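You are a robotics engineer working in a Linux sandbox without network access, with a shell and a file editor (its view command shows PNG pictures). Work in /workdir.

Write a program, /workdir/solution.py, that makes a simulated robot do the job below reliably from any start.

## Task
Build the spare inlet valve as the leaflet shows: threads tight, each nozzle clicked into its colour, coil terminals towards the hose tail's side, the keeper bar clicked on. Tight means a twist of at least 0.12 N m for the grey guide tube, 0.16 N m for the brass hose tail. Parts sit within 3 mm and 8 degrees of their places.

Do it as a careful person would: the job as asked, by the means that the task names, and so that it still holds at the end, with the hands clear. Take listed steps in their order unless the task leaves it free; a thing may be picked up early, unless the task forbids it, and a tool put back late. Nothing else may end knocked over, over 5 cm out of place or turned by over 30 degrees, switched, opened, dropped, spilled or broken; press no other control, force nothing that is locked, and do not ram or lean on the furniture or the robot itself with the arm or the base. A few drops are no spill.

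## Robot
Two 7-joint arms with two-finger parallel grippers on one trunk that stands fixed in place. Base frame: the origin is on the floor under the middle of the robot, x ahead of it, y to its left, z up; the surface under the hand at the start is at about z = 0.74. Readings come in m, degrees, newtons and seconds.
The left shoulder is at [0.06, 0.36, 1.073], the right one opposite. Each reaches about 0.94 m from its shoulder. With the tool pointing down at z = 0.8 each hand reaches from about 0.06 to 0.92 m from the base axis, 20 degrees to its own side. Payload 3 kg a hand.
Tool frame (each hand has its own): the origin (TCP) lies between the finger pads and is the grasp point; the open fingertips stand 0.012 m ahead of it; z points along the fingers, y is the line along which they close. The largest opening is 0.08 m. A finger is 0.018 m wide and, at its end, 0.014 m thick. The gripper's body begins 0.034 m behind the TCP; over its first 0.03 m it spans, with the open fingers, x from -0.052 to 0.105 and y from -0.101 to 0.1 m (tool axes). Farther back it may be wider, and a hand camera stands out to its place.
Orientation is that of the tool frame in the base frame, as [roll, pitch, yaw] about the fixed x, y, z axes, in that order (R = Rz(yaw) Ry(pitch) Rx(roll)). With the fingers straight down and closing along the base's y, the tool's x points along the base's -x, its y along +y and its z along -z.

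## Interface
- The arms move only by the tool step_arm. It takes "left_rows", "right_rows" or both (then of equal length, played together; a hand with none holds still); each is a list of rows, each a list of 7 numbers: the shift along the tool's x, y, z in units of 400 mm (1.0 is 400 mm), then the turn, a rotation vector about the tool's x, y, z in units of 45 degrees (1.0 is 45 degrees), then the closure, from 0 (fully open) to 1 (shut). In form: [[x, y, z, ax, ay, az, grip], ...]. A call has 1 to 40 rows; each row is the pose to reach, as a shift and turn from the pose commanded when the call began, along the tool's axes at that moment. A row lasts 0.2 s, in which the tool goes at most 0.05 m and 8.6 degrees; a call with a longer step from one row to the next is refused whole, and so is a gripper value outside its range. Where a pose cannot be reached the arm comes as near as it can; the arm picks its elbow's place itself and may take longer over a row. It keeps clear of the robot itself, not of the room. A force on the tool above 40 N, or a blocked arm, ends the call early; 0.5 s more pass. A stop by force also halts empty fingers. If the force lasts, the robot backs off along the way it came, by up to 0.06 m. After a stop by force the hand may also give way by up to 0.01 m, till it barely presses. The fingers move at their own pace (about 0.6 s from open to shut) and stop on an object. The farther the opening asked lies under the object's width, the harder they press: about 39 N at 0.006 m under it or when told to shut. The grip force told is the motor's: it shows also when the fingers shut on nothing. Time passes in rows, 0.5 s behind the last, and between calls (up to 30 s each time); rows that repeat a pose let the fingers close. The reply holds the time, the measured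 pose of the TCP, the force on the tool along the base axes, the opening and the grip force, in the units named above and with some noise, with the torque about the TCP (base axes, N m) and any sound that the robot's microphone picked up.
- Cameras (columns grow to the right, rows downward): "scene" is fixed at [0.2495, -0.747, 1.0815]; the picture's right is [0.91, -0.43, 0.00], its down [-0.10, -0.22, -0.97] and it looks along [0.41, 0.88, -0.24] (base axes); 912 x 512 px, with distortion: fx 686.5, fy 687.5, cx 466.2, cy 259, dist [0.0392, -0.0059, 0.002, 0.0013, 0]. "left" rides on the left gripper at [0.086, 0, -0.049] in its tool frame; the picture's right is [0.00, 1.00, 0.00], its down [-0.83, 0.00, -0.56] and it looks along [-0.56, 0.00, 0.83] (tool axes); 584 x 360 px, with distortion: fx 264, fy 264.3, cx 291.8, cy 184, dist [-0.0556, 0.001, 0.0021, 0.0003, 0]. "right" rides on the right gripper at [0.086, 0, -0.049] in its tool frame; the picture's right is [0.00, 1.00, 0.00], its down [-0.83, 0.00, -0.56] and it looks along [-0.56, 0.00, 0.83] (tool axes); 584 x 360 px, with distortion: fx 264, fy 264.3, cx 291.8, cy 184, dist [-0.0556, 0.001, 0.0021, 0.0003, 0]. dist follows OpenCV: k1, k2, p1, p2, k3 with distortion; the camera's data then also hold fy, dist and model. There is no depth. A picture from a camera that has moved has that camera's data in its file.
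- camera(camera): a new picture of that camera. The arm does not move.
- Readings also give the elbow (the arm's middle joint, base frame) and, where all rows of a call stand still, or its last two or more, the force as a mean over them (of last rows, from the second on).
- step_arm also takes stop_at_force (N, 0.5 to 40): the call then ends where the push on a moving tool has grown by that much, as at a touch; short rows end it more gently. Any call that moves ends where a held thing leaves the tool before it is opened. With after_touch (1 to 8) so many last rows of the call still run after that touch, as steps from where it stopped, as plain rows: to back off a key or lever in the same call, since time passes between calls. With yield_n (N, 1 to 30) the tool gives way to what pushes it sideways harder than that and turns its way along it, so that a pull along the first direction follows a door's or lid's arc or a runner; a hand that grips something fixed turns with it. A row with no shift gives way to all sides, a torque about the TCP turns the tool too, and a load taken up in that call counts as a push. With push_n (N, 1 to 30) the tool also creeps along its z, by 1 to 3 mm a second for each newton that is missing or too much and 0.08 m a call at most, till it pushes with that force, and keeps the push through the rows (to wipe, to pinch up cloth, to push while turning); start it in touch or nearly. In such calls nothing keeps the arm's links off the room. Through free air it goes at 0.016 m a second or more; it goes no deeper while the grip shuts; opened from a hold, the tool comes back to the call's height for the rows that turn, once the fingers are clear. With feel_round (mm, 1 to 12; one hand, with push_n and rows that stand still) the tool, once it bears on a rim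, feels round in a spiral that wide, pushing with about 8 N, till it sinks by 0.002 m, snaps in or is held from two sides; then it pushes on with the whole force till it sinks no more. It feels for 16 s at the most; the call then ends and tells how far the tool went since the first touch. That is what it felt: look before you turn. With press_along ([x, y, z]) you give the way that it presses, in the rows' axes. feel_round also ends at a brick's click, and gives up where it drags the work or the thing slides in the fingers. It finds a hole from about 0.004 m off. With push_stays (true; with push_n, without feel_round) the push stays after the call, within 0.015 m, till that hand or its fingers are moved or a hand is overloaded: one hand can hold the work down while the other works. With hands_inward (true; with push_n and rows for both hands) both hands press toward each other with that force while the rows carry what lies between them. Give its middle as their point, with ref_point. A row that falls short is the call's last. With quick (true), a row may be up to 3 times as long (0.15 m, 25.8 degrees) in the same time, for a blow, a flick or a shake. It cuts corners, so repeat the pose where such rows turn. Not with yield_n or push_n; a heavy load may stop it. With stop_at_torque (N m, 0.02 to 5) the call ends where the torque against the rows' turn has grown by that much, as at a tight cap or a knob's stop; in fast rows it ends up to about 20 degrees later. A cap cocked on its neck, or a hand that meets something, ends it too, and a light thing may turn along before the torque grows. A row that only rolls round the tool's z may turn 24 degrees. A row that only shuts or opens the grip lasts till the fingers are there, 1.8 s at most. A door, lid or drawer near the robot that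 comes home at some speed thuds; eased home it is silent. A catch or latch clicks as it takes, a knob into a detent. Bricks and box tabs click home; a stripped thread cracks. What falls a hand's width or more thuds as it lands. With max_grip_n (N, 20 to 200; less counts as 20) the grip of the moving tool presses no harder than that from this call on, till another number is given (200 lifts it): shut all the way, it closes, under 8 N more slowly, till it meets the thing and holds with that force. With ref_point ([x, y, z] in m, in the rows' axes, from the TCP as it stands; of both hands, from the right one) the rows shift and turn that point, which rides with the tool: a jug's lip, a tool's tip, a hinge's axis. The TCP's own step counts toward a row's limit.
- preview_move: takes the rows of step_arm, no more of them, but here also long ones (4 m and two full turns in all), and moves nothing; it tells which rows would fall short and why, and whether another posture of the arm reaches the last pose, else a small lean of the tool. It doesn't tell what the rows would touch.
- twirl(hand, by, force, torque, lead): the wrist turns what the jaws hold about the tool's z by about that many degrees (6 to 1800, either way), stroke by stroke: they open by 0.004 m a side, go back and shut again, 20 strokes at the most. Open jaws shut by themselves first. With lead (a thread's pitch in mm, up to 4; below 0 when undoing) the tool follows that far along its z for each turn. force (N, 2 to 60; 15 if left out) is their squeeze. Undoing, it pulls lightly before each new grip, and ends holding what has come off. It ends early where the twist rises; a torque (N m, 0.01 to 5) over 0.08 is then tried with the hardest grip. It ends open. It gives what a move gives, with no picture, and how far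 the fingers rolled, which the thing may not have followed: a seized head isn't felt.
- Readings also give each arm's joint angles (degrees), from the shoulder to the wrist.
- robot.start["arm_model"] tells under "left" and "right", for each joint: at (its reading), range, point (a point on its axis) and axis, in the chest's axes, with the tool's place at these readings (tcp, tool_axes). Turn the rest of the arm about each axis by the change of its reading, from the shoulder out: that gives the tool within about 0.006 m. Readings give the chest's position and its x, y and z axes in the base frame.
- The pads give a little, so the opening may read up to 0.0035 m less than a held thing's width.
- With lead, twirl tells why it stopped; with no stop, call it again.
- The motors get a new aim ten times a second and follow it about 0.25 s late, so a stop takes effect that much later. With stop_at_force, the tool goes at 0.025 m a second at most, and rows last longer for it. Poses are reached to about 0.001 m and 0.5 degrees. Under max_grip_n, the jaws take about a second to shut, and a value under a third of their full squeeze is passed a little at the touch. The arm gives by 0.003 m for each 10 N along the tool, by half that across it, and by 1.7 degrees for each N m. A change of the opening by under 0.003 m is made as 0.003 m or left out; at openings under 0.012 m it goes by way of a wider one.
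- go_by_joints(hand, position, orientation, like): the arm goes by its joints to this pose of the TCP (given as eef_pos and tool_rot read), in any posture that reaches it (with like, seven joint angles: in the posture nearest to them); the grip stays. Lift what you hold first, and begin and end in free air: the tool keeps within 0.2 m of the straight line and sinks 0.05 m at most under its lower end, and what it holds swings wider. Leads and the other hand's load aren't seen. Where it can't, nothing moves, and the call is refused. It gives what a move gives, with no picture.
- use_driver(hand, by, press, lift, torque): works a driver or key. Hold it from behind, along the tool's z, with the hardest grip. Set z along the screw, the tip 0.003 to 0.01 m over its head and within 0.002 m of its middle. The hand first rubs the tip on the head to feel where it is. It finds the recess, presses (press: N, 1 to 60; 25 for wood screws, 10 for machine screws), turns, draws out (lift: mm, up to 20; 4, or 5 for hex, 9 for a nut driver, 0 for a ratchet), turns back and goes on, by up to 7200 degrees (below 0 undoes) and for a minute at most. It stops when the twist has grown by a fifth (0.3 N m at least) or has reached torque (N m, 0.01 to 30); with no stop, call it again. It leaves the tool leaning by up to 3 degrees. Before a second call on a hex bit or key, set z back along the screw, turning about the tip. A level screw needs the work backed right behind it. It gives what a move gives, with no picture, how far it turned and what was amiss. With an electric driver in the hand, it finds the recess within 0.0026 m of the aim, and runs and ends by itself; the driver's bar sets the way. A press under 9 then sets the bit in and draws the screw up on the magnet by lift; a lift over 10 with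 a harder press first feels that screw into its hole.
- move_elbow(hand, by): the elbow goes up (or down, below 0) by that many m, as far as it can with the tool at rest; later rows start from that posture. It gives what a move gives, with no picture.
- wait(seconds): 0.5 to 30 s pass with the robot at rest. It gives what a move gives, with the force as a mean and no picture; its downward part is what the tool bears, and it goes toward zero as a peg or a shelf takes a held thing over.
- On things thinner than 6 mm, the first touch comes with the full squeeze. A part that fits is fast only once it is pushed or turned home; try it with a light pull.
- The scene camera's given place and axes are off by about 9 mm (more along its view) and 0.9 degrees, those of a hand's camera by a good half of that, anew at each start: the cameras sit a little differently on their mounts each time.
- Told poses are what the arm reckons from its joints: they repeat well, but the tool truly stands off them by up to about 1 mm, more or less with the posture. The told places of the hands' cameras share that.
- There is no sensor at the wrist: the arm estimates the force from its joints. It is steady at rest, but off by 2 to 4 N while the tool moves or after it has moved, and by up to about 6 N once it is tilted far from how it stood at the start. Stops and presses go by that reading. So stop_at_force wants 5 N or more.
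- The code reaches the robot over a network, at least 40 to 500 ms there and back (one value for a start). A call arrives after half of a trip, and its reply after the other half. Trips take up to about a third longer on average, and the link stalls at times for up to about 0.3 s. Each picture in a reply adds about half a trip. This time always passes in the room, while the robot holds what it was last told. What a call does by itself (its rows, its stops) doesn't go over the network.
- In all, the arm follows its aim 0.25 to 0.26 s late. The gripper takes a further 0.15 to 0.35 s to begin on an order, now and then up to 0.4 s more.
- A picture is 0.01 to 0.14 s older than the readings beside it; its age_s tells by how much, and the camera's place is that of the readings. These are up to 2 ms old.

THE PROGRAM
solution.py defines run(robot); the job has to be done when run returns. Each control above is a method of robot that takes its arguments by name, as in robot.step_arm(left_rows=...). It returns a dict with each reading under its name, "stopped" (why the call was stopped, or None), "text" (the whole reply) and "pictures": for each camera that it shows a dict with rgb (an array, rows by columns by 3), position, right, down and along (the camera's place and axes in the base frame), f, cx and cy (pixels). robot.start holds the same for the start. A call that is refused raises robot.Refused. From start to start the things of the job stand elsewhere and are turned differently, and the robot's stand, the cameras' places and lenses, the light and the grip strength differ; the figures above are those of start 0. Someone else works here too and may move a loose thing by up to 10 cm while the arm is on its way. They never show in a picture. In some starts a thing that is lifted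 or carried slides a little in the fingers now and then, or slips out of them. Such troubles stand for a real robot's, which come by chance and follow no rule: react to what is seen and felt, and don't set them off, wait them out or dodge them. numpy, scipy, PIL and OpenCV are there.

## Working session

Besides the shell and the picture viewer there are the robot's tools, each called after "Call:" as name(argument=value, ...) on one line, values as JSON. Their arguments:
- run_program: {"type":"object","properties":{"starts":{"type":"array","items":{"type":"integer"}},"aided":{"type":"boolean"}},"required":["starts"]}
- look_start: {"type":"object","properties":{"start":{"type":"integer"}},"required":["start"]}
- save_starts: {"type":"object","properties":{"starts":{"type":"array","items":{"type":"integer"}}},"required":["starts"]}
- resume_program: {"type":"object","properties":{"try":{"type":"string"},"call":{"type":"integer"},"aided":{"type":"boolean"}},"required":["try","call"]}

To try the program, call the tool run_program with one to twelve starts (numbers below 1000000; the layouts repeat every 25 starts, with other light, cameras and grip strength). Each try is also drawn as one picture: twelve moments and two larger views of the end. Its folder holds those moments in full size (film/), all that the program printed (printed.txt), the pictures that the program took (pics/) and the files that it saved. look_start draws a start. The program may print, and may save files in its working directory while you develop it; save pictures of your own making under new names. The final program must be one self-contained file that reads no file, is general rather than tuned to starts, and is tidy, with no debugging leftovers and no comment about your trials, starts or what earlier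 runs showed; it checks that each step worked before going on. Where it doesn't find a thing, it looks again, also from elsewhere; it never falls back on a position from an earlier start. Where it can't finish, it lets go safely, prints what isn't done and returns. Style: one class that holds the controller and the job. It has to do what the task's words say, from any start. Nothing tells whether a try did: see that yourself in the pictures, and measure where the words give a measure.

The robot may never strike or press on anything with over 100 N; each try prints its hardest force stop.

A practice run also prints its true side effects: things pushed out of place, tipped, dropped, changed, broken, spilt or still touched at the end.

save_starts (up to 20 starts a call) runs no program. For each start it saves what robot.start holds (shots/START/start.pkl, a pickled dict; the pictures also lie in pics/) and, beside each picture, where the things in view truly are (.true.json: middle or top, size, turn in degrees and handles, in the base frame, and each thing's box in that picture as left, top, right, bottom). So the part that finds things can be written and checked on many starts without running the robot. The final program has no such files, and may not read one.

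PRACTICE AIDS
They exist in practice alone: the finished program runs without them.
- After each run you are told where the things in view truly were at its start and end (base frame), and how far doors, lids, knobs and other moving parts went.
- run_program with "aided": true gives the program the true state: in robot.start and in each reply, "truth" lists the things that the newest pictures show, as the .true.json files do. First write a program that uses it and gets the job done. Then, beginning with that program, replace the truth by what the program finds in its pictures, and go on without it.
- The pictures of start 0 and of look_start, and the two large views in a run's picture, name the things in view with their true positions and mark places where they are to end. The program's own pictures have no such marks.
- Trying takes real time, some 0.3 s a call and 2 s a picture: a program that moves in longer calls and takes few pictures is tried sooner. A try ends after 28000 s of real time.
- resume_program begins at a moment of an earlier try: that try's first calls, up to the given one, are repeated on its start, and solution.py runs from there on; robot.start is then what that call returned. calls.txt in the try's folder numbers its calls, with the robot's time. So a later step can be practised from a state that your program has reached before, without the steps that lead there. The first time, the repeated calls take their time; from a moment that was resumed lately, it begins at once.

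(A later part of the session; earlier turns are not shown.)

View /workdir/tmp/a.png

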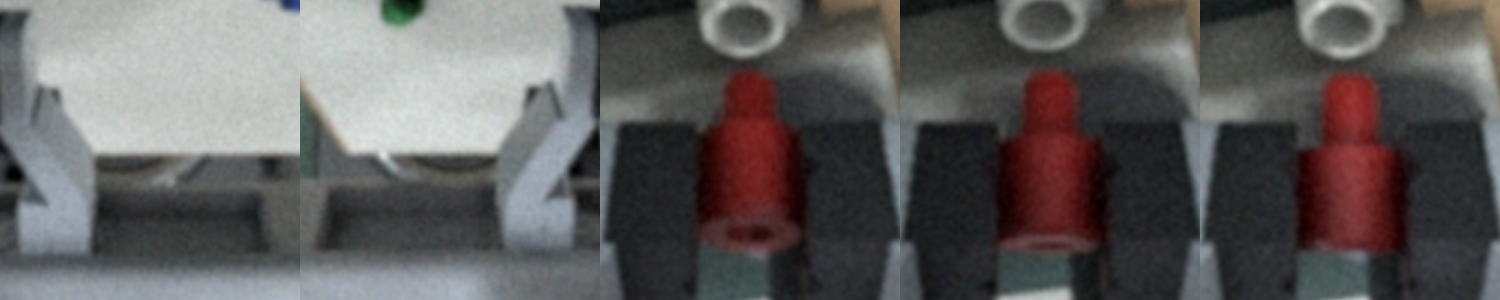

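```bash
cd /workdir && wc -l dev/p1.py dev/p2.py dev/p3.py && cat dev/cfg.json
```

```text
  775 dev/p1.py
  201 dev/p2.py
  746 dev/p3.py
 1722 total
{"mishaps":7}
```

```bash
cd /workdir && cat dev/p1.py
```

```text
"""Builds the spare inlet valve with two arms and their hand cameras.

Lengths are in millimetres, angles in degrees, and poses are 4 x 4 matrices in the base frame.
A part's own frame has its origin under its foot and z along its axis as it sits in the valve.
The valve's frame has its origin on the mat under the middle of the seats and x towards the inlet.
"""
import contextlib
import itertools
from collections import Counter
from types import SimpleNamespace as Record

import cv2
import numpy as np
from numpy.linalg import inv, norm
from scipy.optimize import least_squares
from scipy.spatial import KDTree
from scipy.spatial.transform import Rotation

DBG=0
X, Y, Z = np.eye(3)
SIDE = {"left": 1, "right": -1}
OTHER = {"left": "right", "right": "left"}


# ---------------------------------------------------------------- poses

def shift(x=0.0, y=0.0, z=0.0):
    pose = np.eye(4)
    pose[:3, 3] = x, y, z
    return pose


def turn(axis, degrees=1.0):
    pose = np.eye(4)
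    pose[:3, :3] = cv2.Rodrigues(np.radians(degrees) * np.asarray(axis, float))[0]
    return pose


def carry(pose, points):
    return np.asarray(points) @ pose[:3, :3].T + pose[:3, 3]


def nudged(pose, step):
    """The pose after a shift (step[:3]) and a turn about its origin (step[3:]), in outer axes."""
    result = turn(step[3:]) @ pose
    result[:3, 3] = pose[:3, 3] + step[:3]
    return result


def offset(start, end):
    """The step that nudges start to end."""
    spin = Rotation.from_matrix(end[:3, :3] @ start[:3, :3].T).as_rotvec(degrees=True)
    return np.r_[end[:3, 3] - start[:3, 3], spin]


def unit(vectors):
    return vectors / (norm(vectors, axis=-1, keepdims=True) + 1e-12)


def bearing(vector):
    return np.degrees(np.arctan2(vector[1], vector[0]))


def angle(a, b):
    return np.degrees(np.arctan2(norm(np.cross(a, b)), np.dot(a, b)))


def wrapped(degrees):
    return (degrees + 180) % 360 - 180


DOWN = turn(Y, 180)


# ---------------------------------------------------------------- shapes

RED, BRICK, ORANGE, YELLOW, GREEN, BLUE, GREY, STEEL, PALE, MAT, DARK = (1 << bit for bit in range(11))
WARM = RED | BRICK | ORANGE | YELLOW
HUES = WARM | GREEN | BLUE
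RING = np.array([[np.cos(a), np.sin(a), 0] for a in np.linspace(0, 2 * np.pi, 24, endpoint=False)])


def block(xs, ys, zs, colour=0):
    low, high = np.sort([xs, ys, zs]).T.astype(float)
    corners = np.array(list(itertools.product(xs, ys, zs)), float)
    return Record(low=low, high=high, radius=0, corners=corners, colour=colour)


def cylinder(radius, zs, colour=0, at=(0, 0), bore=0, floor=-np.inf):
    solid = block((at[0] - radius, at[0] + radius), (at[1] - radius, at[1] + radius), zs, colour)
    solid.radius, solid.at, solid.bore, solid.floor = radius, np.array(at, float), bore, floor
    solid.corners = np.vstack([radius * RING + [*at, z] for z in zs])
    return solid


ROW = (78, 26, -26, -78)
PORT_X, INLET_X = -40, 52
BODY = [block((-15.6, 15.6), (-92.3, 92.3), (0.8, 21.2)),
        cylinder(14.5, (0, 20.7), at=(INLET_X, 0)),
        cylinder(12.9, (20.7, 35.1), at=(INLET_X, 0), bore=10.1, floor=21.6)] + [
    solid for y in ROW for solid in (
        cylinder(13.8, (22.5, 35.2), at=(0, y), bore=10.4, floor=27.8),
        cylinder(2.8, (27.8, 27.9), at=(0, y)),
        cylinder(7.6, (0, 12.5), at=(PORT_X, y)),
        cylinder(8.7, (12.5, 22.2), HUES, at=(PORT_X, y)),
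        cylinder(6.3, (22.2, 34), at=(PORT_X, y), bore=4.3, floor=22))]
BOARD = block((-165.5, 105.5), (-310.5, 310.5), (-11, 0))
TABLE_EDGE = -212
MAT_MIDDLE, MAT_HALF = np.array([-30, 0]), np.array([131, 306.3])
FIXTURES = ([block((-28, 28), (side * 88, side * 110), (0, 12), WARM) for side in (1, -1)]
            + [block((-135, -95), (side * 48, side * 56), (0, 8), WARM) for side in (1, -1)]
            + [block((-135, 40), (-277, -253), (0, 15), WARM)])


def skin_of(shape, pitch=3):
    """Points spread over a shape's surface."""
    points = []
    for solid in shape:
        xs, ys, zs = (np.linspace(low, high, int((high - low) / pitch) + 2)
                      for low, high in zip(solid.low, solid.high))
        if solid.radius:
            points += [radius * RING[::1 + (radius < 7)] + [*solid.at, z] for z in zs
                       for radius in (np.arange(solid.radius, 0, -5) if z in zs[[0, -1]] else [solid.radius])]
        else:
            grid = np.stack(np.meshgrid(xs, ys, zs), -1).reshape(-1, 3)
            points.append(grid[((grid == solid.low) | (grid == solid.high)).any(1)])
    return np.vstack(points)


def kind_of(name, colour, middle, shape, top, foot=(), turns=range(0, 360, 15)):
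    """A kind of part.

    It is sought by a colour whose middle lies at a height on its axis. It is gripped at the top height to be
    fitted, and at one of the foot heights to be handed over. The turns about its axis leave it as it was.
    """
    skin = skin_of(shape, 2)
    return Record(name=name, colour=colour, middle=middle, shape=shape, top=top, foot=foot, turns=turns,
                  skin=skin, size=norm(skin - middle * Z, axis=1).max(), length=skin[:, 2].max())


STRAINER = kind_of("strainer", ORANGE, 13,
                   [cylinder(9.8, (0, 8.5)), cylinder(9.8, (8.5, 12), ORANGE), cylinder(4, (12, 28), ORANGE)],
                   top=28, foot=(3, 0))
TAIL = kind_of("hose tail", YELLOW, 13,
               [cylinder(16.5, (0, 16), YELLOW), cylinder(7.6, (16, 40), YELLOW, bore=5.4)],
               top=33, foot=(7, 3))
PLUNGER = kind_of("plunger", BRICK, 2, [cylinder(9.8, (0, 4.5), BRICK), cylinder(4, (4.5, 27), STEEL)],
                  top=25, foot=(0, -2.5, 2.5))
TUBE = kind_of("guide tube", GREY, 15, [cylinder(17.4, (0, 15), GREY), cylinder(6, (15, 56), GREY)],
               top=47, foot=(7, 2, -2, 14))
NOZZLES = [kind_of(name + " nozzle", colour, 12, [cylinder(3.6, (0, 8.5), colour), cylinder(7, (8.5, 19.5), colour)],
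                   top=20, foot=(-3, -5))
           for name, colour in (("red", RED), ("yellow", YELLOW), ("green", GREEN), ("blue", BLUE))]
COIL = kind_of("coil", BLUE, 14.5,
               [cylinder(16.4, (0, 29), BLUE, bore=6.8), block((14, 21.8), (-8.7, 8.7), (7.5, 20.5), BLUE),
                block((21.8, 30), (4.3, 5.5), (11, 17), YELLOW), block((21.8, 30), (-5.5, -4.3), (11, 17), YELLOW),
                block((-11.8, -11.7), (-11.5, 11.5), (7.6, 19.8), PALE)],
               top=28, foot=(2, -4), turns=[0])
BAR = kind_of("keeper bar", GREY, 4,
              [block((-11, 11), (-92, 92), (0, 8.5), GREY)] + [cylinder(7.4, (8.5, 8.6), GREY, at=(0, y)) for y in ROW],
              top=9, turns=[0, 180])
KINDS = [BAR, COIL, TUBE, TAIL, STRAINER, PLUNGER, *NOZZLES]


def pads(opening):
    return [block((-9, 9), (side * opening / 2, side * (opening / 2 + 9)), (-5, 9.4)) for side in (1, -1)]


def fingers(opening):
    return [block((-half, half), (side * opening / 2, side * (opening / 2 + thick)), zs) for side in (1, -1)
            for half, thick, zs in ((9.2, 14, (-2, 12.2)), (10, 19, (-14, -2)), (10.5, 27, (-40, -14)))]


def outline(shape, eye):
    """Points on the edges of a shape as seen from the eye, and the way each edge runs there."""
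    points, ways = [], []
    for solid in shape:
        size = solid.high - solid.low
        if solid.radius:
            rims = [(solid.radius, solid.low[2]), (solid.radius, solid.high[2])]
            if solid.bore:
                rims.append((solid.bore, solid.high[2]))
                if solid.floor < solid.low[2]:
                    rims.append((solid.bore, solid.low[2]))
            for radius, z in rims:
                points.append(radius * RING + [*solid.at, z])
                ways.append(np.cross(Z, RING))
            towards = eye[:2] - solid.at
            spread = np.degrees(np.arccos(min(solid.radius / norm(towards), 1)))
            lines = [(turn(Z, bearing(towards) + side * spread)[:3, 0] * solid.radius
                      + [*solid.at, solid.low[2]], 2) for side in (1, -1)]
        else:
            lines = [(corner, k) for corner in solid.corners for k in range(3) if corner[k] == solid.low[k]]
        for start, k in lines:
            count = int(np.clip(size[k] / 2, 0, 16))
            way = np.eye(3)[k]
            points.append(start + np.outer((np.arange(count) + 1) / (count + 1), way * size[k]))
            ways.append(np.tile(way, (count, 1)))
    return np.vstack(points), np.vstack(ways)


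def screened(shape, eye, points, slack=0.15):
    """Which of the points the shape hides from the eye."""
    sight = points - eye + 1e-9

    def between(k, low, high):
        a, b = (low - eye[k]) / sight[:, k], (high - eye[k]) / sight[:, k]
        return np.minimum(a, b), np.maximum(a, b)

    def within(radius, at):
        start = eye[:2] - at
        a, b = (sight[:, :2] ** 2).sum(1), sight[:, :2] @ start
        root = np.sqrt(np.maximum(b * b - a * (start @ start - radius ** 2), 0))
        return (-b - root) / a, (-b + root) / a

    def common(*spans):
        return np.max([span[0] for span in spans], 0), np.min([span[1] for span in spans], 0)

    hidden = np.zeros(len(points), bool)
    for solid in shape:
        if solid.radius:
            spans = [within(solid.radius - slack, solid.at), between(2, solid.low[2], solid.high[2] - slack)]
        else:
            spans = [between(k, solid.low[k] + slack, solid.high[k] - slack) for k in range(3)]
        enter, leave = np.clip(common(*spans), 0, 1)
        hit = leave > enter + 1e-5
        if solid.radius and solid.bore:
            hollow = common(within(solid.bore + slack, solid.at),
                            between(2, solid.floor - slack, solid.high[2] + 1))
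            hit &= (hollow[0] > enter) | (hollow[1] < leave)
        hidden |= hit
    return hidden


# ---------------------------------------------------------------- pictures

def camera_pose(picture):
    pose = shift(*1000 * np.asarray(picture["position"]))
    axes = np.transpose([picture["right"], picture["down"], picture["along"]])
    pose[:3, :3] = Rotation.from_matrix(axes).as_matrix()
    return pose


def straightened(picture):
    """The picture without its distortion, and its camera matrix."""
    lens = np.array([[picture["f"], 0, picture["cx"]], [0, picture["fy"], picture["cy"]], [0, 0, 1]])
    maps = cv2.initUndistortRectifyMap(lens, np.asarray(picture["dist"]), None, lens,
                                       picture["rgb"].shape[1::-1], cv2.CV_32FC1)
    rgb = np.asarray(picture["rgb"], np.float32)
    return cv2.remap(rgb, *maps, cv2.INTER_CUBIC, borderMode=cv2.BORDER_REPLICATE), lens


def table_colour(rgb):
    pixels = rgb[:250].reshape(-1, 3)
    low, high = np.percentile(pixels.sum(1), (85, 98))
    return pixels[(pixels.sum(1) >= low) & (pixels.sum(1) <= high)].mean(0)


def colour_bits(rgb, white):
    """For each pixel, one bit for every colour that it may have."""
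    smooth = np.maximum(cv2.GaussianBlur(rgb, (0, 0), 0.7) / np.float32(white), 0)
    red, green, blue = np.log(smooth + 0.04).transpose(2, 0, 1)
    warm, cool, light = red - green, blue - green, smooth.max(2)
    hue, depth = np.degrees(np.arctan2(cool, warm)), np.hypot(warm, cool)
    tint = light - smooth.min(2)
    inner = (tint > 0.36 * cv2.dilate(tint, np.ones((5, 5)))) | (depth > 0.6)
    tests = {colour: inner & (hue > low) & (hue < high) & (depth > least) for colour, low, high, least in (
        (RED, -8, 20, 0.2), (BRICK, -30, -3, 0.16), (ORANGE, -68, -26, 0.42),
        (YELLOW, -105, -64, 0.2), (GREEN, -160, -120, 0.22), (BLUE, 92, 145, 0.2))}
    near_blue = cv2.dilate(np.uint8(tests[BLUE] & (depth > 0.3)), np.ones((5, 5))) > 0
    tests[RED] |= tests[BRICK] & (cv2.dilate(np.uint8(tests[RED] & (depth > 0.7)), np.ones((7, 7))) > 0)
    tests[GREY] = (cool > np.where(light < 0.2, -0.04, 0.042)) & (warm > -0.11) & (depth < 0.22) & ~near_blue
    tests[STEEL] = (abs(cool) < 0.08) & (abs(warm) < 0.09) & (light < 0.55)
    tests[PALE] = (depth < 0.14) & (warm > -0.1) & (light > 0.3)
    tests[MAT] = (warm < -0.11) & (warm > -0.45) & (cool < 0.06) & (cool > -0.25) & (light < 0.6)
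    tests[DARK] = smooth[..., 0] < 0.5 * cv2.dilate(smooth[..., 0], np.ones((31, 31)))
    return sum(test * np.uint16(colour) for colour, test in tests.items())


def eye_of(view):
    return view.tool @ view.mount


def projection(view):
    return view.lens @ inv(eye_of(view))[:3]


def project(view, points):
    matrix = projection(view)
    image = np.asarray(points) @ matrix[:, :3].T + matrix[:, 3]
    return image[..., :2] / np.maximum(image[..., 2:], 5)


def on_plane(view, pixels, height):
    """Where the sight lines through the pixels meet a level plane."""
    eye = eye_of(view)
    sight = np.c_[pixels, np.ones(len(pixels))] @ (eye[:3, :3] @ inv(view.lens)).T
    return eye[:3, 3] + sight * (height - eye[2, 3]) / np.minimum(sight[:, 2:], -0.05)


def paint(canvas, view, shape, pose, value, grow=0):
    for solid in shape:
        hull = cv2.convexHull(np.int32(np.round(project(view, carry(pose, solid.corners)))))
        cv2.fillConvexPoly(canvas, hull, value)
        if grow:
            cv2.polylines(canvas, [hull], True, value, 2 * grow)


def open_pixels(view, things=(), grow=2):
    """The pixels that show neither the fingers nor any of the things."""
    clear = np.ones(view.rgb.shape[:2], np.uint8)
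    for shape, pose in [(fingers(view.opening), view.tool), *things]:
        paint(clear, view, shape, pose, 0, grow)
    return clear


def edge_offsets(view, pixels, normals, reach):
    """How far along each normal the nearest clear edge lies, and how clear it is."""
    steps = np.arange(-reach - 1, reach + 1.01, 0.25)
    profile = 0
    for aside in (-0.7, 0, 0.7):
        spots = (pixels + aside * normals[:, ::-1] * [1, -1])[:, None] + steps[:, None] * normals[:, None]
        profile = profile + cv2.remap(view.smooth, np.float32(spots), None, cv2.INTER_CUBIC) / 3
    slope, steps = norm(profile[:, 4:] - profile[:, :-4], axis=2), steps[3:-3]
    before, here, after = slope[:, :-2], slope[:, 1:-1], slope[:, 2:]
    merit = ((here >= before) & (here > after)) * here * np.exp(-0.8 * (steps / reach) ** 2)
    best = np.arange(len(pixels)), merit.argmax(1)
    bend = np.minimum(before[best] - 2 * here[best] + after[best], -1e-6)
    found = steps[best[1]] + np.clip(0.125 * (before[best] - after[best]) / bend, -0.25, 0.25)
    return found, (merit[best] > 0) * np.clip((here[best] - 3) / 10, 0, 1)


def in_sight(view, points, screens):
    """Which of the points are in the picture and hidden by none of the screens."""
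    eye, pixels = eye_of(view)[:3, 3], project(view, points)
    keep = ((pixels > 6) & (pixels < np.subtract(view.rgb.shape[1::-1], 7))).all(1)
    for screen, at in screens:
        keep[keep] = ~screened(screen, carry(inv(at), eye), carry(inv(at), points[keep]))
    return keep


def edge_terms(view, shape, pose, screens, reach):
    """A shape's visible edge points, with the pull that the picture has on each.

    Returns the points, the pixels that each moves per millimetre, its offset and its weight.
< truncated lines 346-500 >
...c_[np.eye(2) * zoom, rim - low], tuple(size + 2 * rim)
        bits, seen = (cv2.warpAffine(layer, *crop, flags=cv2.INTER_NEAREST) for layer in (view.bits, clear))
        gains = np.float32(np.where(bits[..., None] & colours, weights, -0.6 * weights) * seen[..., None])
        for n, order in enumerate(np.argsort(-norm(middles - eye[:3, 3], axis=2))):
            canvas = np.zeros(size[::-1], np.uint16)
            for k in order:
                hull = cv2.convexHull(np.int32(8 * (outlines[k][n] - low)))
                cv2.fillConvexPoly(canvas, hull, shape[k].colour, cv2.LINE_8, 3)
            matches = cv2.matchTemplate(gains, np.float32(canvas[..., None] == colours), cv2.TM_CCORR)
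            scores[n] += cv2.remap(matches, np.float32(slides + rim)[None], None, cv2.INTER_LINEAR)[0]
            main = (canvas == kind.colour) & (seen[rim:-rim, rim:-rim] > 0)
            areas[n] += np.count_nonzero(bits[rim:-rim, rim:-rim][main] & kind.colour), main.sum()
    return scores * cell ** 2, areas[:, 0] / np.maximum(areas[:, 1], 60 / cell ** 2)


def share_covered(kind, pose, windows):
    """The area by which the pictures bear a part's colours out, and which share of the part that is."""
    scores, shares = cover(kind, [pose], windows, kind.size / 60)
    return scores[0, 0], shares[0]


def attitudes(kind):
    """The ways in which a part may stand, lean or lie."""
    if kind is BAR:
        return [turn(Z, yaw) for yaw in range(-90, 90, 6)]
    tilts, spins = ((0, 25, 90), range(0, 360, 45)) if kind is COIL else ((0, 25, 75, 90, 105, 120, 180), [0])
    return [turn(Z, yaw) @ turn(Y, tilt) @ turn(Z, spin) for tilt in tilts
            for yaw in (range(0, 360, 30 if kind is not COIL else 45) if tilt % 180 else [0]) for spin in spins]


def headroom(points, board):
    """How far the lowest of the points stands above the ground."""
    return (points[:, 2] - ground_at(board, points)).min()


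def footing(kind, pose, board):
    """From 1 for a part that rests on the ground to 0 for one far above or below it."""
    if carry(inv(board), middle_of(kind, pose))[0] < TABLE_EDGE:
        return 0
    gap = headroom(carry(pose, kind.skin), board)
    return 0.8 + 0.2 / (1 + (gap / 3) ** 2) if gap > 0 else 1 / (1 + (gap / 8) ** 2)


def search_pose(kind, spot, windows, board):
    """The few poses near a spot in which a part's shape best covers its colours in the pictures."""
    down = shift(z=-kind.middle)

    def best_of(poses, cells, reach, count):
        cell = kind.size / cells
        steps = np.linspace(-reach, reach, 2 * min(int(reach / cell), 12) + 1)
        moves = np.array(list(itertools.product(steps, steps, steps[abs(steps) < 14])))
        scores = cover(kind, np.array(poses) @ down, windows, cell, moves)[0]
        poses = [shift(*moves[row.argmax()]) @ pose for pose, row in zip(poses, scores)]
        merits = [row.max() * footing(kind, pose @ down, board) for pose, row in zip(poses, scores)]
        return [poses[k] for k in np.argsort(merits)[::-1][:count]]

    found = []
    for pose in best_of([shift(*spot) @ attitude for attitude in attitudes(kind)], 18,
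                        kind.size * (1 if kind is BAR else 0.5), 3):
        for degrees, cells in ((14, 24), (7, 32)):
            axes = [Z / 3] if kind is BAR else pose[:3, :3].T[:2 + (kind is COIL)]
            tips = itertools.product((0, -degrees, degrees), repeat=len(axes))
            pose, = best_of([nudged(pose, np.r_[0, 0, 0, np.dot(tip, axes)]) for tip in tips],
                            cells, kind.size * degrees / 70, 1)
        found.append(pose @ down)
    return found


def locate(kind, pose, views, things, slips, doubt, tool):
    """Finds a held part, starting from some slides along the tool's x and z and some swings between the pads.

    Returns the pose and the share of the part that its colours bear out.
    """
    windows = [window(view, things, middle_of(kind, pose), kind.colour) for view in views]
    sights, best = sights_of(views, things), Record(merit=-np.inf)
    for x, z, swing in sorted(itertools.product(*slips), key=norm):
        start = tool @ shift(x, 0, z) @ turn(Y, swing) @ inv(tool) @ pose
        if best.merit < 0 or share_covered(kind, start, windows)[1] > 0.7 * best.share:
            fit, support = refine(kind.shape, start, sights, doubt, (3, 2.5, 2, 1.5, 1.5, 1.5), tool)
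            share = share_covered(kind, fit, windows)[1]
            merit = (0.2 + support - 0.003 * norm(offset(pose, fit) * [1, 1, 1, 2, 2, 2])) * share
            if DBG>1: print('   ', x, z, swing, offset(inv(tool) @ pose, inv(tool) @ fit)[[0, 2, 4]], round(share, 2), round(support, 2), round(merit, 3))
            if merit > best.merit:
                best = Record(merit=merit, pose=fit, share=share, support=support)
    if DBG: locate.support = best.support
    return best.pose, best.share


LEVELS = np.array([-5, 2, 8, 15, 25, 35, 45])
CELLS = np.stack(np.meshgrid(LEVELS, np.arange(-480, 480, 2), np.arange(-230, 300, 2), indexing="ij")[::-1], -1,
                 dtype=np.float32)


def colour_cloud(views, things, board, colour):
    """Which cells over the table most pictures show in a colour that none of the things explains."""
    seen, found = np.zeros((2, *CELLS.shape[:3]), np.uint8)
    rows, columns = np.float32(np.indices(CELLS.shape[1:3]))
    for view in views:
        shown = np.uint8(view.bits & colour > 0) & open_pixels(view, mimics(things, colour))
        marked = open_pixels(view, things) + 2 * shown
        for k, corner in enumerate(CELLS[:, 0, 0]):
            matrix = projection(view) @ board @ np.c_[[2, 0, 0, 0], [0, 2, 0, 0], [*corner, 1]]
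            layer = cv2.warpPerspective(marked, matrix, rows.shape[::-1], flags=cv2.WARP_INVERSE_MAP)
            a, b, c = np.float32(matrix[2])
            layer *= abs(a * columns + b * rows + c - 215) < 215
            seen[k] += layer > 0
            found[k] += layer > 1
    return (found >= 2) & (found >= 0.66 * seen)


def ground_at(board, points):
    """The height of the mat or the table under each point."""
    spots = carry(inv(board), points)[..., :2]
    on_board = ((spots >= BOARD.low[:2]) & (spots <= BOARD.high[:2])).all(-1)
    return board[2, 3] + np.where(on_board, 0, BOARD.low[2])


def middle_of(kind, pose):
    return carry(pose, kind.middle * Z)


def tilt_of(pose):
    return angle(pose[:3, 2], Z)


def best_windows(views, things, point, colour, count=4):
    """The nearest views that have the point in plain sight, each with its clear pixels."""
    chosen = []
    for view in sorted(views, key=lambda view: norm(eye_of(view)[:3, 3] - point)):
        column, row = np.int32(project(view, point))
        if 8 < column < view.rgb.shape[1] - 8 and 8 < row < view.rgb.shape[0] - 8 and len(chosen) < count:
            clear = window(view, things, point, colour)[1]
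            if clear[row - 6:row + 7, column - 6:column + 7].mean() > 0.5:
                chosen.append((view, clear))
    return chosen


def settle(kind, pose, windows, things, board):
    """Fits a rough pose to the edges, and sets it on the ground if it is near that."""
    sights = sights_of([view for view, _ in windows], things)
    pose, support = refine(kind.shape, pose, sights, [2, 2, 2, 8, 8, 8], (3, 2.5, 2, 1.5, 1.5, 1.5))
    if kind is COIL and tilt_of(pose) > 120:
        pose = pose @ COIL_OVER
    if tilt_of(pose) < (14 if kind is PLUNGER else 8):
        middle = middle_of(kind, pose)
        height = ground_at(board, pose[:3, 3]) if kind is not BAR else pose[2, 3]
        height = min((height, board[2, 3]), key=lambda level: abs(level - pose[2, 3]))
        if abs(height - pose[2, 3]) < 3:
            pose = shift(*middle[:2], height) @ turn(Z, bearing(pose[:3, 0]))
            return refine(kind.shape, pose, sights, [2, 2, 0.1, 1e-3, 1e-3, 8])
    gap = headroom(carry(pose, kind.skin), board)
    return (shift(z=-gap) @ pose if -2.5 < gap < 1.5 else pose), support


def identify(kinds, spot, windows, things, board, guesses=()):
    """The part that best explains the pictures of a spot, or None."""
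    best = None
    for kind in kinds if len(windows) > 1 else []:
        rough = search_pose(kind, spot, windows, board) + list(guesses)
        if kind is PLUNGER:
            rough.append(rough[0] @ shift(z=kind.shape[0].high[2]) @ turn(X, 180))
        for pose in rough:
            if share_covered(kind, pose, windows)[1] > 0.45:
                pose, support = settle(kind, pose, windows, things, board)
                area, share = share_covered(kind, pose, windows)
                merit = area * (0.2 + support) * footing(kind, pose, board)
                if DBG>1: print('    ',kind.name,round(area),round(share,2),round(support,2),round(footing(kind,pose,board),2),round(tilt_of(pose)),round(bearing(pose[:,2])))
                if share > 0.6 and support > 0.2 and merit > (best.merit if best else 0):
                    best = Record(kind=kind, pose=pose, seat=None, moves=0, merit=merit, share=share, support=support)
    return best


def find_parts(views, things, board):
    """The parts on the table, other than the known things."""
    things, parts = list(things), []
    for colour in dict.fromkeys(kind.colour for kind in KINDS):
        cloud, blanks = colour_cloud(views, things, board, colour), 0
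        while blanks < 6:
            mass = cv2.GaussianBlur(np.float32(cloud.sum(0)), (0, 0), 3)
            peak = np.unravel_index(mass.argmax(), mass.shape)
            if mass[peak] < 0.12:
                break
            near = norm(CELLS[0, ..., :2] - CELLS[0][peak][:2], axis=-1) < 14
            spot = carry(board, CELLS[cloud & near].mean(0))
            part = identify([kind for kind in KINDS if kind.colour == colour], spot,
                            best_windows(views, things, spot, colour), things, board)
            if DBG: print(colour, mass[peak].round(2), spot.round(), part and (part.kind.name, "%.2f %.2f"%(part.share,part.support)))
            cloud &= ~near
            if part:
                parts.append(part)
                things.append((part.kind.shape, part.pose))
                cloud &= colour_cloud(views, things, board, colour)
            else:
                blanks += 1
    return parts


def distance(shape, points):
    """How far each point lies outside a shape."""
    gaps = []
    for solid in shape:
        beyond = np.maximum(solid.low - points, points - solid.high)
        if solid.radius:
            beyond = np.stack([norm(points[..., :2] - solid.at, axis=-1) - solid.radius, beyond[..., 2]], -1)
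        gaps.append(norm(np.maximum(beyond, 0), axis=-1) + np.minimum(beyond.max(-1), 0))
    return np.min(gaps, 0)


COIL_OVER = shift(z=29) @ turn(X, 180)
LEAFLET = [block((0, 6), (-216, 216), (0, 310), HUES | GREY)]
LEAFLET_LEAN = 30
LEAFLET_DARK = [(-54, 41), (-72, 41), (-102, 41), (-132, 41), (-152, 41), (-102, 71),
                (141, 76), (128, 79), (116, 66), (102, 72), (90, 58), (76, 65), (63, 50)]
LEAFLET_LIGHT = [(-35, 41), (-172, 41), (-70, 64), (-135, 64), (-72, 20), (-102, 20), (-132, 20),
                 (166, 72), (38, 52), (70, 80), (130, 22), (105, 88), (20, 40)]


def find_leaflet(views, board):
    """The leaflet's pose behind the mat, from the two dark drawings along its foot, or None."""
    marks = np.array([(0, y, z) for y, z in LEAFLET_DARK + LEAFLET_LIGHT])
    wanted = np.float32([1] * len(LEAFLET_DARK) + [-1] * len(LEAFLET_LIGHT))
    feet = np.array([(x, y, BOARD.low[2]) for x in range(120, 250, 4) for y in range(-180, 180, 5)])
    darkness = [cv2.GaussianBlur(np.float32(view.bits & DARK > 0), (0, 0), 2) * open_pixels(view) for view in views]
    best, found = 6, None
    for yaw in range(-18, 19, 2):
        attitude = turn(Z, yaw) @ turn(Y, LEAFLET_LEAN)
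        points = carry(board, feet[:, None] + carry(attitude, marks))
        scores = sum(cv2.remap(dark, np.float32(project(view, points)), None, cv2.INTER_NEAREST) @ wanted
                     for view, dark in zip(views, darkness))
        if scores.max() > best:
            best, found = scores.max(), board @ shift(*feet[scores.argmax()]) @ attitude
    if DBG: print('leaflet', best)
    return found


def port_nozzles(views, body):
    """The kinds of nozzle in the order of the ports, from the colours of the ports' collars."""
    collars, sights = [solid for solid in BODY if solid.colour], sights_of(views, [(BODY, body)])
    votes = np.array([[share_shown([collar], body, kind.colour, sights) for kind in NOZZLES] for collar in collars])
    if DBG: print(votes.diagonal(), np.sort(votes)[:, -2])
    return [NOZZLES[k] for k in max(itertools.permutations(range(4)), key=lambda order: votes[range(4), order].sum())]


def share_shown(shape, pose, colour, sights):
    """The share of a shape's visible points that some (view, screens) pairs show in a colour."""
    points, hits = carry(pose, skin_of([solid for solid in shape if solid.colour & colour], 2)), []
    for view, screens in sights:
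        columns, rows = np.int32(np.round(project(view, points[in_sight(view, points, [(shape, pose), *screens])]))).T
        hits += list(view.bits[rows, columns] & colour > 0)
    return sum(hits) / max(len(hits), 1)


def hidden_share(part, things, eye):
    """The share of a part that the things hide from the eye."""
    points = carry(part.pose, part.kind.skin[::7])
    return np.any([screened(shape, carry(inv(pose), eye), carry(inv(pose), points)) for shape, pose in things], 0).mean()


def label_vote(view, pose):
    """How much better a coil's label reads the right way up than upside down, or 0 if it doesn't show."""
    if angle(carry(inv(pose), eye_of(view)[:3, 3])[:2] @ np.eye(2, 3), -X) > 45:
        return 0
    ink = np.zeros((44, 72), np.float32)
    for word, left, right, top in (("230", 9, 42, 2), ("V", 48, 63, 2), ("50", 9, 31, 25), ("Hz", 37, 62, 25)):
        glyphs = cv2.putText(np.zeros((80, 200), np.uint8), word, (5, 60), cv2.FONT_HERSHEY_SIMPLEX, 2, 255, 7)
        x, y, width, height = cv2.boundingRect(glyphs)
        ink[top:top + 15, left:right] = cv2.resize(glyphs[y:y + height, x:x + width], (right - left, 15),
                                                   interpolation=cv2.INTER_AREA)
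    label = (16.5 * np.array([turn(Z, degrees)[:3, 0] for degrees in np.linspace(135, 225, 104)])
             + np.linspace(22, 7.5, 58)[:, None, None] * Z)
    light = cv2.remap(view.rgb, np.float32(project(view, carry(pose, label))), None, cv2.INTER_CUBIC).sum(2)
    light = np.log(np.maximum(light, np.percentile(light[8:-8, 20:-20], 2)).clip(0) + 10)
    light, text = (cv2.GaussianBlur(image, (0, 0), blur) - cv2.GaussianBlur(image, (0, 0), 6)
                   for image, blur in ((light, 0.5), (-ink, 1.8)))
    upright, over = (cv2.matchTemplate(light, way, cv2.TM_CCOEFF_NORMED).max() for way in (text, cv2.flip(text, -1)))
    return upright - over if max(upright, over) > 0.5 else 0
```

```bash
cd /workdir && sed -n 340,505p dev/p1.py
```

```text
def edge_terms(view, shape, pose, screens, reach):
    """A shape's visible edge points, with the pull that the picture has on each.

    Returns the points, the pixels that each moves per millimetre, its offset and its weight.
    """
    points, ways = outline(shape, carry(inv(pose), eye_of(view)[:3, 3]))
    points, ways = carry(pose, points), ways @ pose[:3, :3].T
    keep = in_sight(view, points, [(shape, pose), *screens])
    points, ways, pixels = points[keep], ways[keep], project(view, points[keep])
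    if not len(points):
        return points, points, np.zeros(0), np.zeros(0)
    normals = (project(view, points + 0.1 * ways) - pixels)[:, ::-1] * [1, -1]
    normals /= norm(normals, axis=1, keepdims=True) + 1e-12
    pulls = np.transpose([((project(view, points + 0.01 * axis) - pixels) * normals).sum(1) * 100
                          for axis in np.eye(3)])
    offsets, weights = edge_offsets(view, pixels, normals, reach)
    return points, pulls, offsets, weights / (1 + (offsets / (0.3 * reach)) ** 2)


def levers(points, pulls, origin):
    """Pixels per step of nudged() for points that turn about the origin."""
    return np.c_[pulls, np.radians(np.cross(points - origin, pulls))]


def rough_board(views, height):
    """The valve's frame from the smallest rectangle round the mat."""
    spots = []
    for view in views:
        mat = cv2.morphologyEx(np.uint8(view.bits & MAT > 0) & open_pixels(view, grow=10),
                               cv2.MORPH_OPEN, np.ones((7, 7)))
        contours = [c[:, 0] for c in cv2.findContours(mat, cv2.RETR_EXTERNAL, cv2.CHAIN_APPROX_NONE)[0]]
        if contours:
            spots.append(on_plane(view, max(contours, key=cv2.contourArea), height)[:, :2])
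    if not spots:
        return None
    middle, size, yaw = cv2.minAreaRect(np.float32(np.vstack(spots)))
    if abs(min(size) - 2 * MAT_HALF[0]) > 60 or abs(max(size) - 2 * MAT_HALF[1]) > 90:
        return None
    yaw = (yaw + 90 * (size[0] > size[1]) + 90) % 180 - 90
    return shift(*middle, height) @ turn(Z, yaw) @ shift(*-MAT_MIDDLE)


def calibrate_on_mat(views, board):
    """Moves one camera's mount until the mat's border is a true rectangle in all of its views."""
    mount, told = views[0].mount, views[0].mount.copy()

    def beyond(view, pixels, frame):
        spots = carry(inv(frame), on_plane(view, pixels, frame[2, 3]))[:, :2]
        return (abs(spots - MAT_MIDDLE) - MAT_HALF).max(1)

    borders = []
    for view in views:
        mat = cv2.morphologyEx(np.uint8(view.bits & MAT > 0), cv2.MORPH_OPEN, np.ones((3, 3)))
        contours = cv2.findContours(mat, cv2.RETR_EXTERNAL, cv2.CHAIN_APPROX_NONE)[0]
        pixels = np.vstack([c[::3, 0] for c in contours if len(c) > 150] or [np.zeros((0, 2), int)])
        clear = cv2.erode(open_pixels(view, grow=14), np.ones((5, 5)), borderValue=0)
        borders.append(pixels[(clear[pixels[:, 1], pixels[:, 0]] > 0) & (abs(beyond(view, pixels, board)) < 30)])

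    grains = [abs(beyond(view, pixels + [1, 0], board) - beyond(view, pixels, board)
                  + 1j * (beyond(view, pixels + [0, 1], board) - beyond(view, pixels, board))) + 0.1
              for view, pixels in zip(views, borders)]

    def placed(values):
        mount[:] = nudged(told, values[:6])
        return nudged(board, np.r_[values[6:8], 0, 0, 0, values[8]])

    def misfit(values):
        frame = placed(values)
        misses = [beyond(view, pixels, frame) / grain + values[9]
                  for view, pixels, grain in zip(views, borders, grains)]
        return np.concatenate(misses + [values[:6] / [10, 10, 10, 1, 1, 1]])

    values = np.zeros(10)
    for scale in (8, 2, 0.7):
        values = least_squares(misfit, values, loss="cauchy", f_scale=scale).x
    if DBG: print(values[9])
    return placed(values)


def calibrate_on_body(views, body, reaches=(6, 5, 4, 3, 3, 2, 2, 2, 1.5, 1.5, 1.5)):
    """Refines one camera's mount and the body's pose on the edges of the body and the finger pads."""
    mount = views[0].mount
    damping = np.diag([0.5] * 3 + [5] * 3 + [0.5] * 3 + [1e9, 1e9, 5])
    for reach in reaches:
        slopes, offsets, weights = [], [], []
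        for view in views:
            jaws = [(fingers(view.opening), view.tool)]
            for shape, pose, screens in ((BODY, body, jaws), (pads(view.opening), view.tool, [])):
                points, pulls, found, trust = edge_terms(view, shape, pose, screens, reach)
                own = -levers(carry(inv(view.tool), points), pulls @ view.tool[:3, :3], mount[:3, 3])
                slopes.append(np.c_[own, levers(points, pulls, body[:3, 3]) * (shape is BODY)])
                offsets.append(found)
                weights.append(trust * (1 if shape is BODY else 0.3))
        slopes, offsets, weights = np.vstack(slopes), np.concatenate(offsets), np.concatenate(weights)
        step = np.linalg.solve(slopes.T @ (slopes * weights[:, None]) + damping, slopes.T @ (weights * offsets))
        mount[:] = nudged(mount, step[:6])
        body = nudged(body, step[6:])
    return body, weights.mean()


def refine(shape, guess, sights, doubt, reaches=(2.5, 2, 1.5, 1.5, 1.5), frame=np.eye(4)):
    """Fits a pose to the edges in some (view, screens) pairs, within a doubt about the guess along a frame's axes.

    Returns the pose and how well the edges bear it out, from 0 to 1.
    """
    axes = np.kron(np.eye(2), frame[:3, :3])
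    pose, stiffness = guess, axes / np.square(doubt) @ axes.T
    for reach in reaches:
        points, pulls, offsets, weights = map(np.concatenate, zip(*[
            edge_terms(view, shape, pose, screens, reach) for view, screens in sights]))
        if len(points) < 12:
            return pose, 0.0
        slopes = levers(points, pulls, pose[:3, 3])
        step = np.linalg.solve(slopes.T @ (slopes * weights[:, None]) + stiffness,
                               slopes.T @ (weights * offsets) - stiffness @ offset(guess, pose))
        pose = nudged(pose, step)
    return pose, weights.mean()


def sights_of(views, things):
    return [(view, [(fingers(view.opening), view.tool), *things]) for view in views]


def mimics(things, colour):
    """The solids among the things that could be taken for something of a colour."""
    return [([solid], pose) for shape, pose in things for solid in shape
            if solid.colour & (WARM if colour & WARM else colour)]


def window(view, things, point, colour):
    """A view, with the pixels in which none of the things hides or mimics something of a colour at a point."""
    ends = np.array([point, point + 5 * unit(eye_of(view)[:3, 3] - point)])
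    nearer = [([solid], pose) for shape, pose in things for solid in shape
              if np.diff(distance([solid], carry(inv(pose), ends))) < 0]
    return view, open_pixels(view, nearer + mimics(things, colour), grow=1)


def cover(kind, poses, windows, cell, moves=np.zeros((1, 3))):
    """How well a shape covers its colours in some (view, clear pixels) pairs.

    Returns the right less the wrong area for each pose and each move of it, and the whole area for each pose.
    """
    shape, poses = [solid for solid in kind.shape if solid.colour], np.asarray(poses)
    turns, places = poses[:, :3, :3].transpose(0, 2, 1), poses[:, None, :3, 3]
    middles = np.array([(solid.low + solid.high) / 2 for solid in shape]) @ turns + places
    middle = middles.mean((0, 1))
    colours = np.array(list({solid.colour for solid in shape}), np.uint16)
    weights = np.where(colours == kind.colour, 1, 0.6)
    scores, areas = np.zeros((len(poses), len(moves))), np.zeros((len(poses), 2))
    for view, clear in windows:
        eye = eye_of(view)
        zoom = max((middle - eye[:3, 3]) @ eye[:3, 2], 30) / view.lens[0, 0] / cell
        outlines = [zoom * project(view, solid.corners @ turns + places) for solid in shape]
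        every = np.concatenate(outlines, 1).reshape(-1, 2)
        low = every.min(0)
        size = np.minimum(np.ptp(every, axis=0), 250).astype(int) + 2
        slides = zoom * (project(view, middle + moves) - project(view, middle))
        rim = int(min(abs(slides).max(), 100)) + 1
        crop = np.c_[np.eye(2) * zoom, rim - low], tuple(size + 2 * rim)
        bits, seen = (cv2.warpAffine(layer, *crop, flags=cv2.INTER_NEAREST) for layer in (view.bits, clear))
        gains = np.float32(np.where(bits[..., None] & colours, weights, -0.6 * weights) * seen[..., None])
        for n, order in enumerate(np.argsort(-norm(middles - eye[:3, 3], axis=2))):
            canvas = np.zeros(size[::-1], np.uint16)
            for k in order:
```

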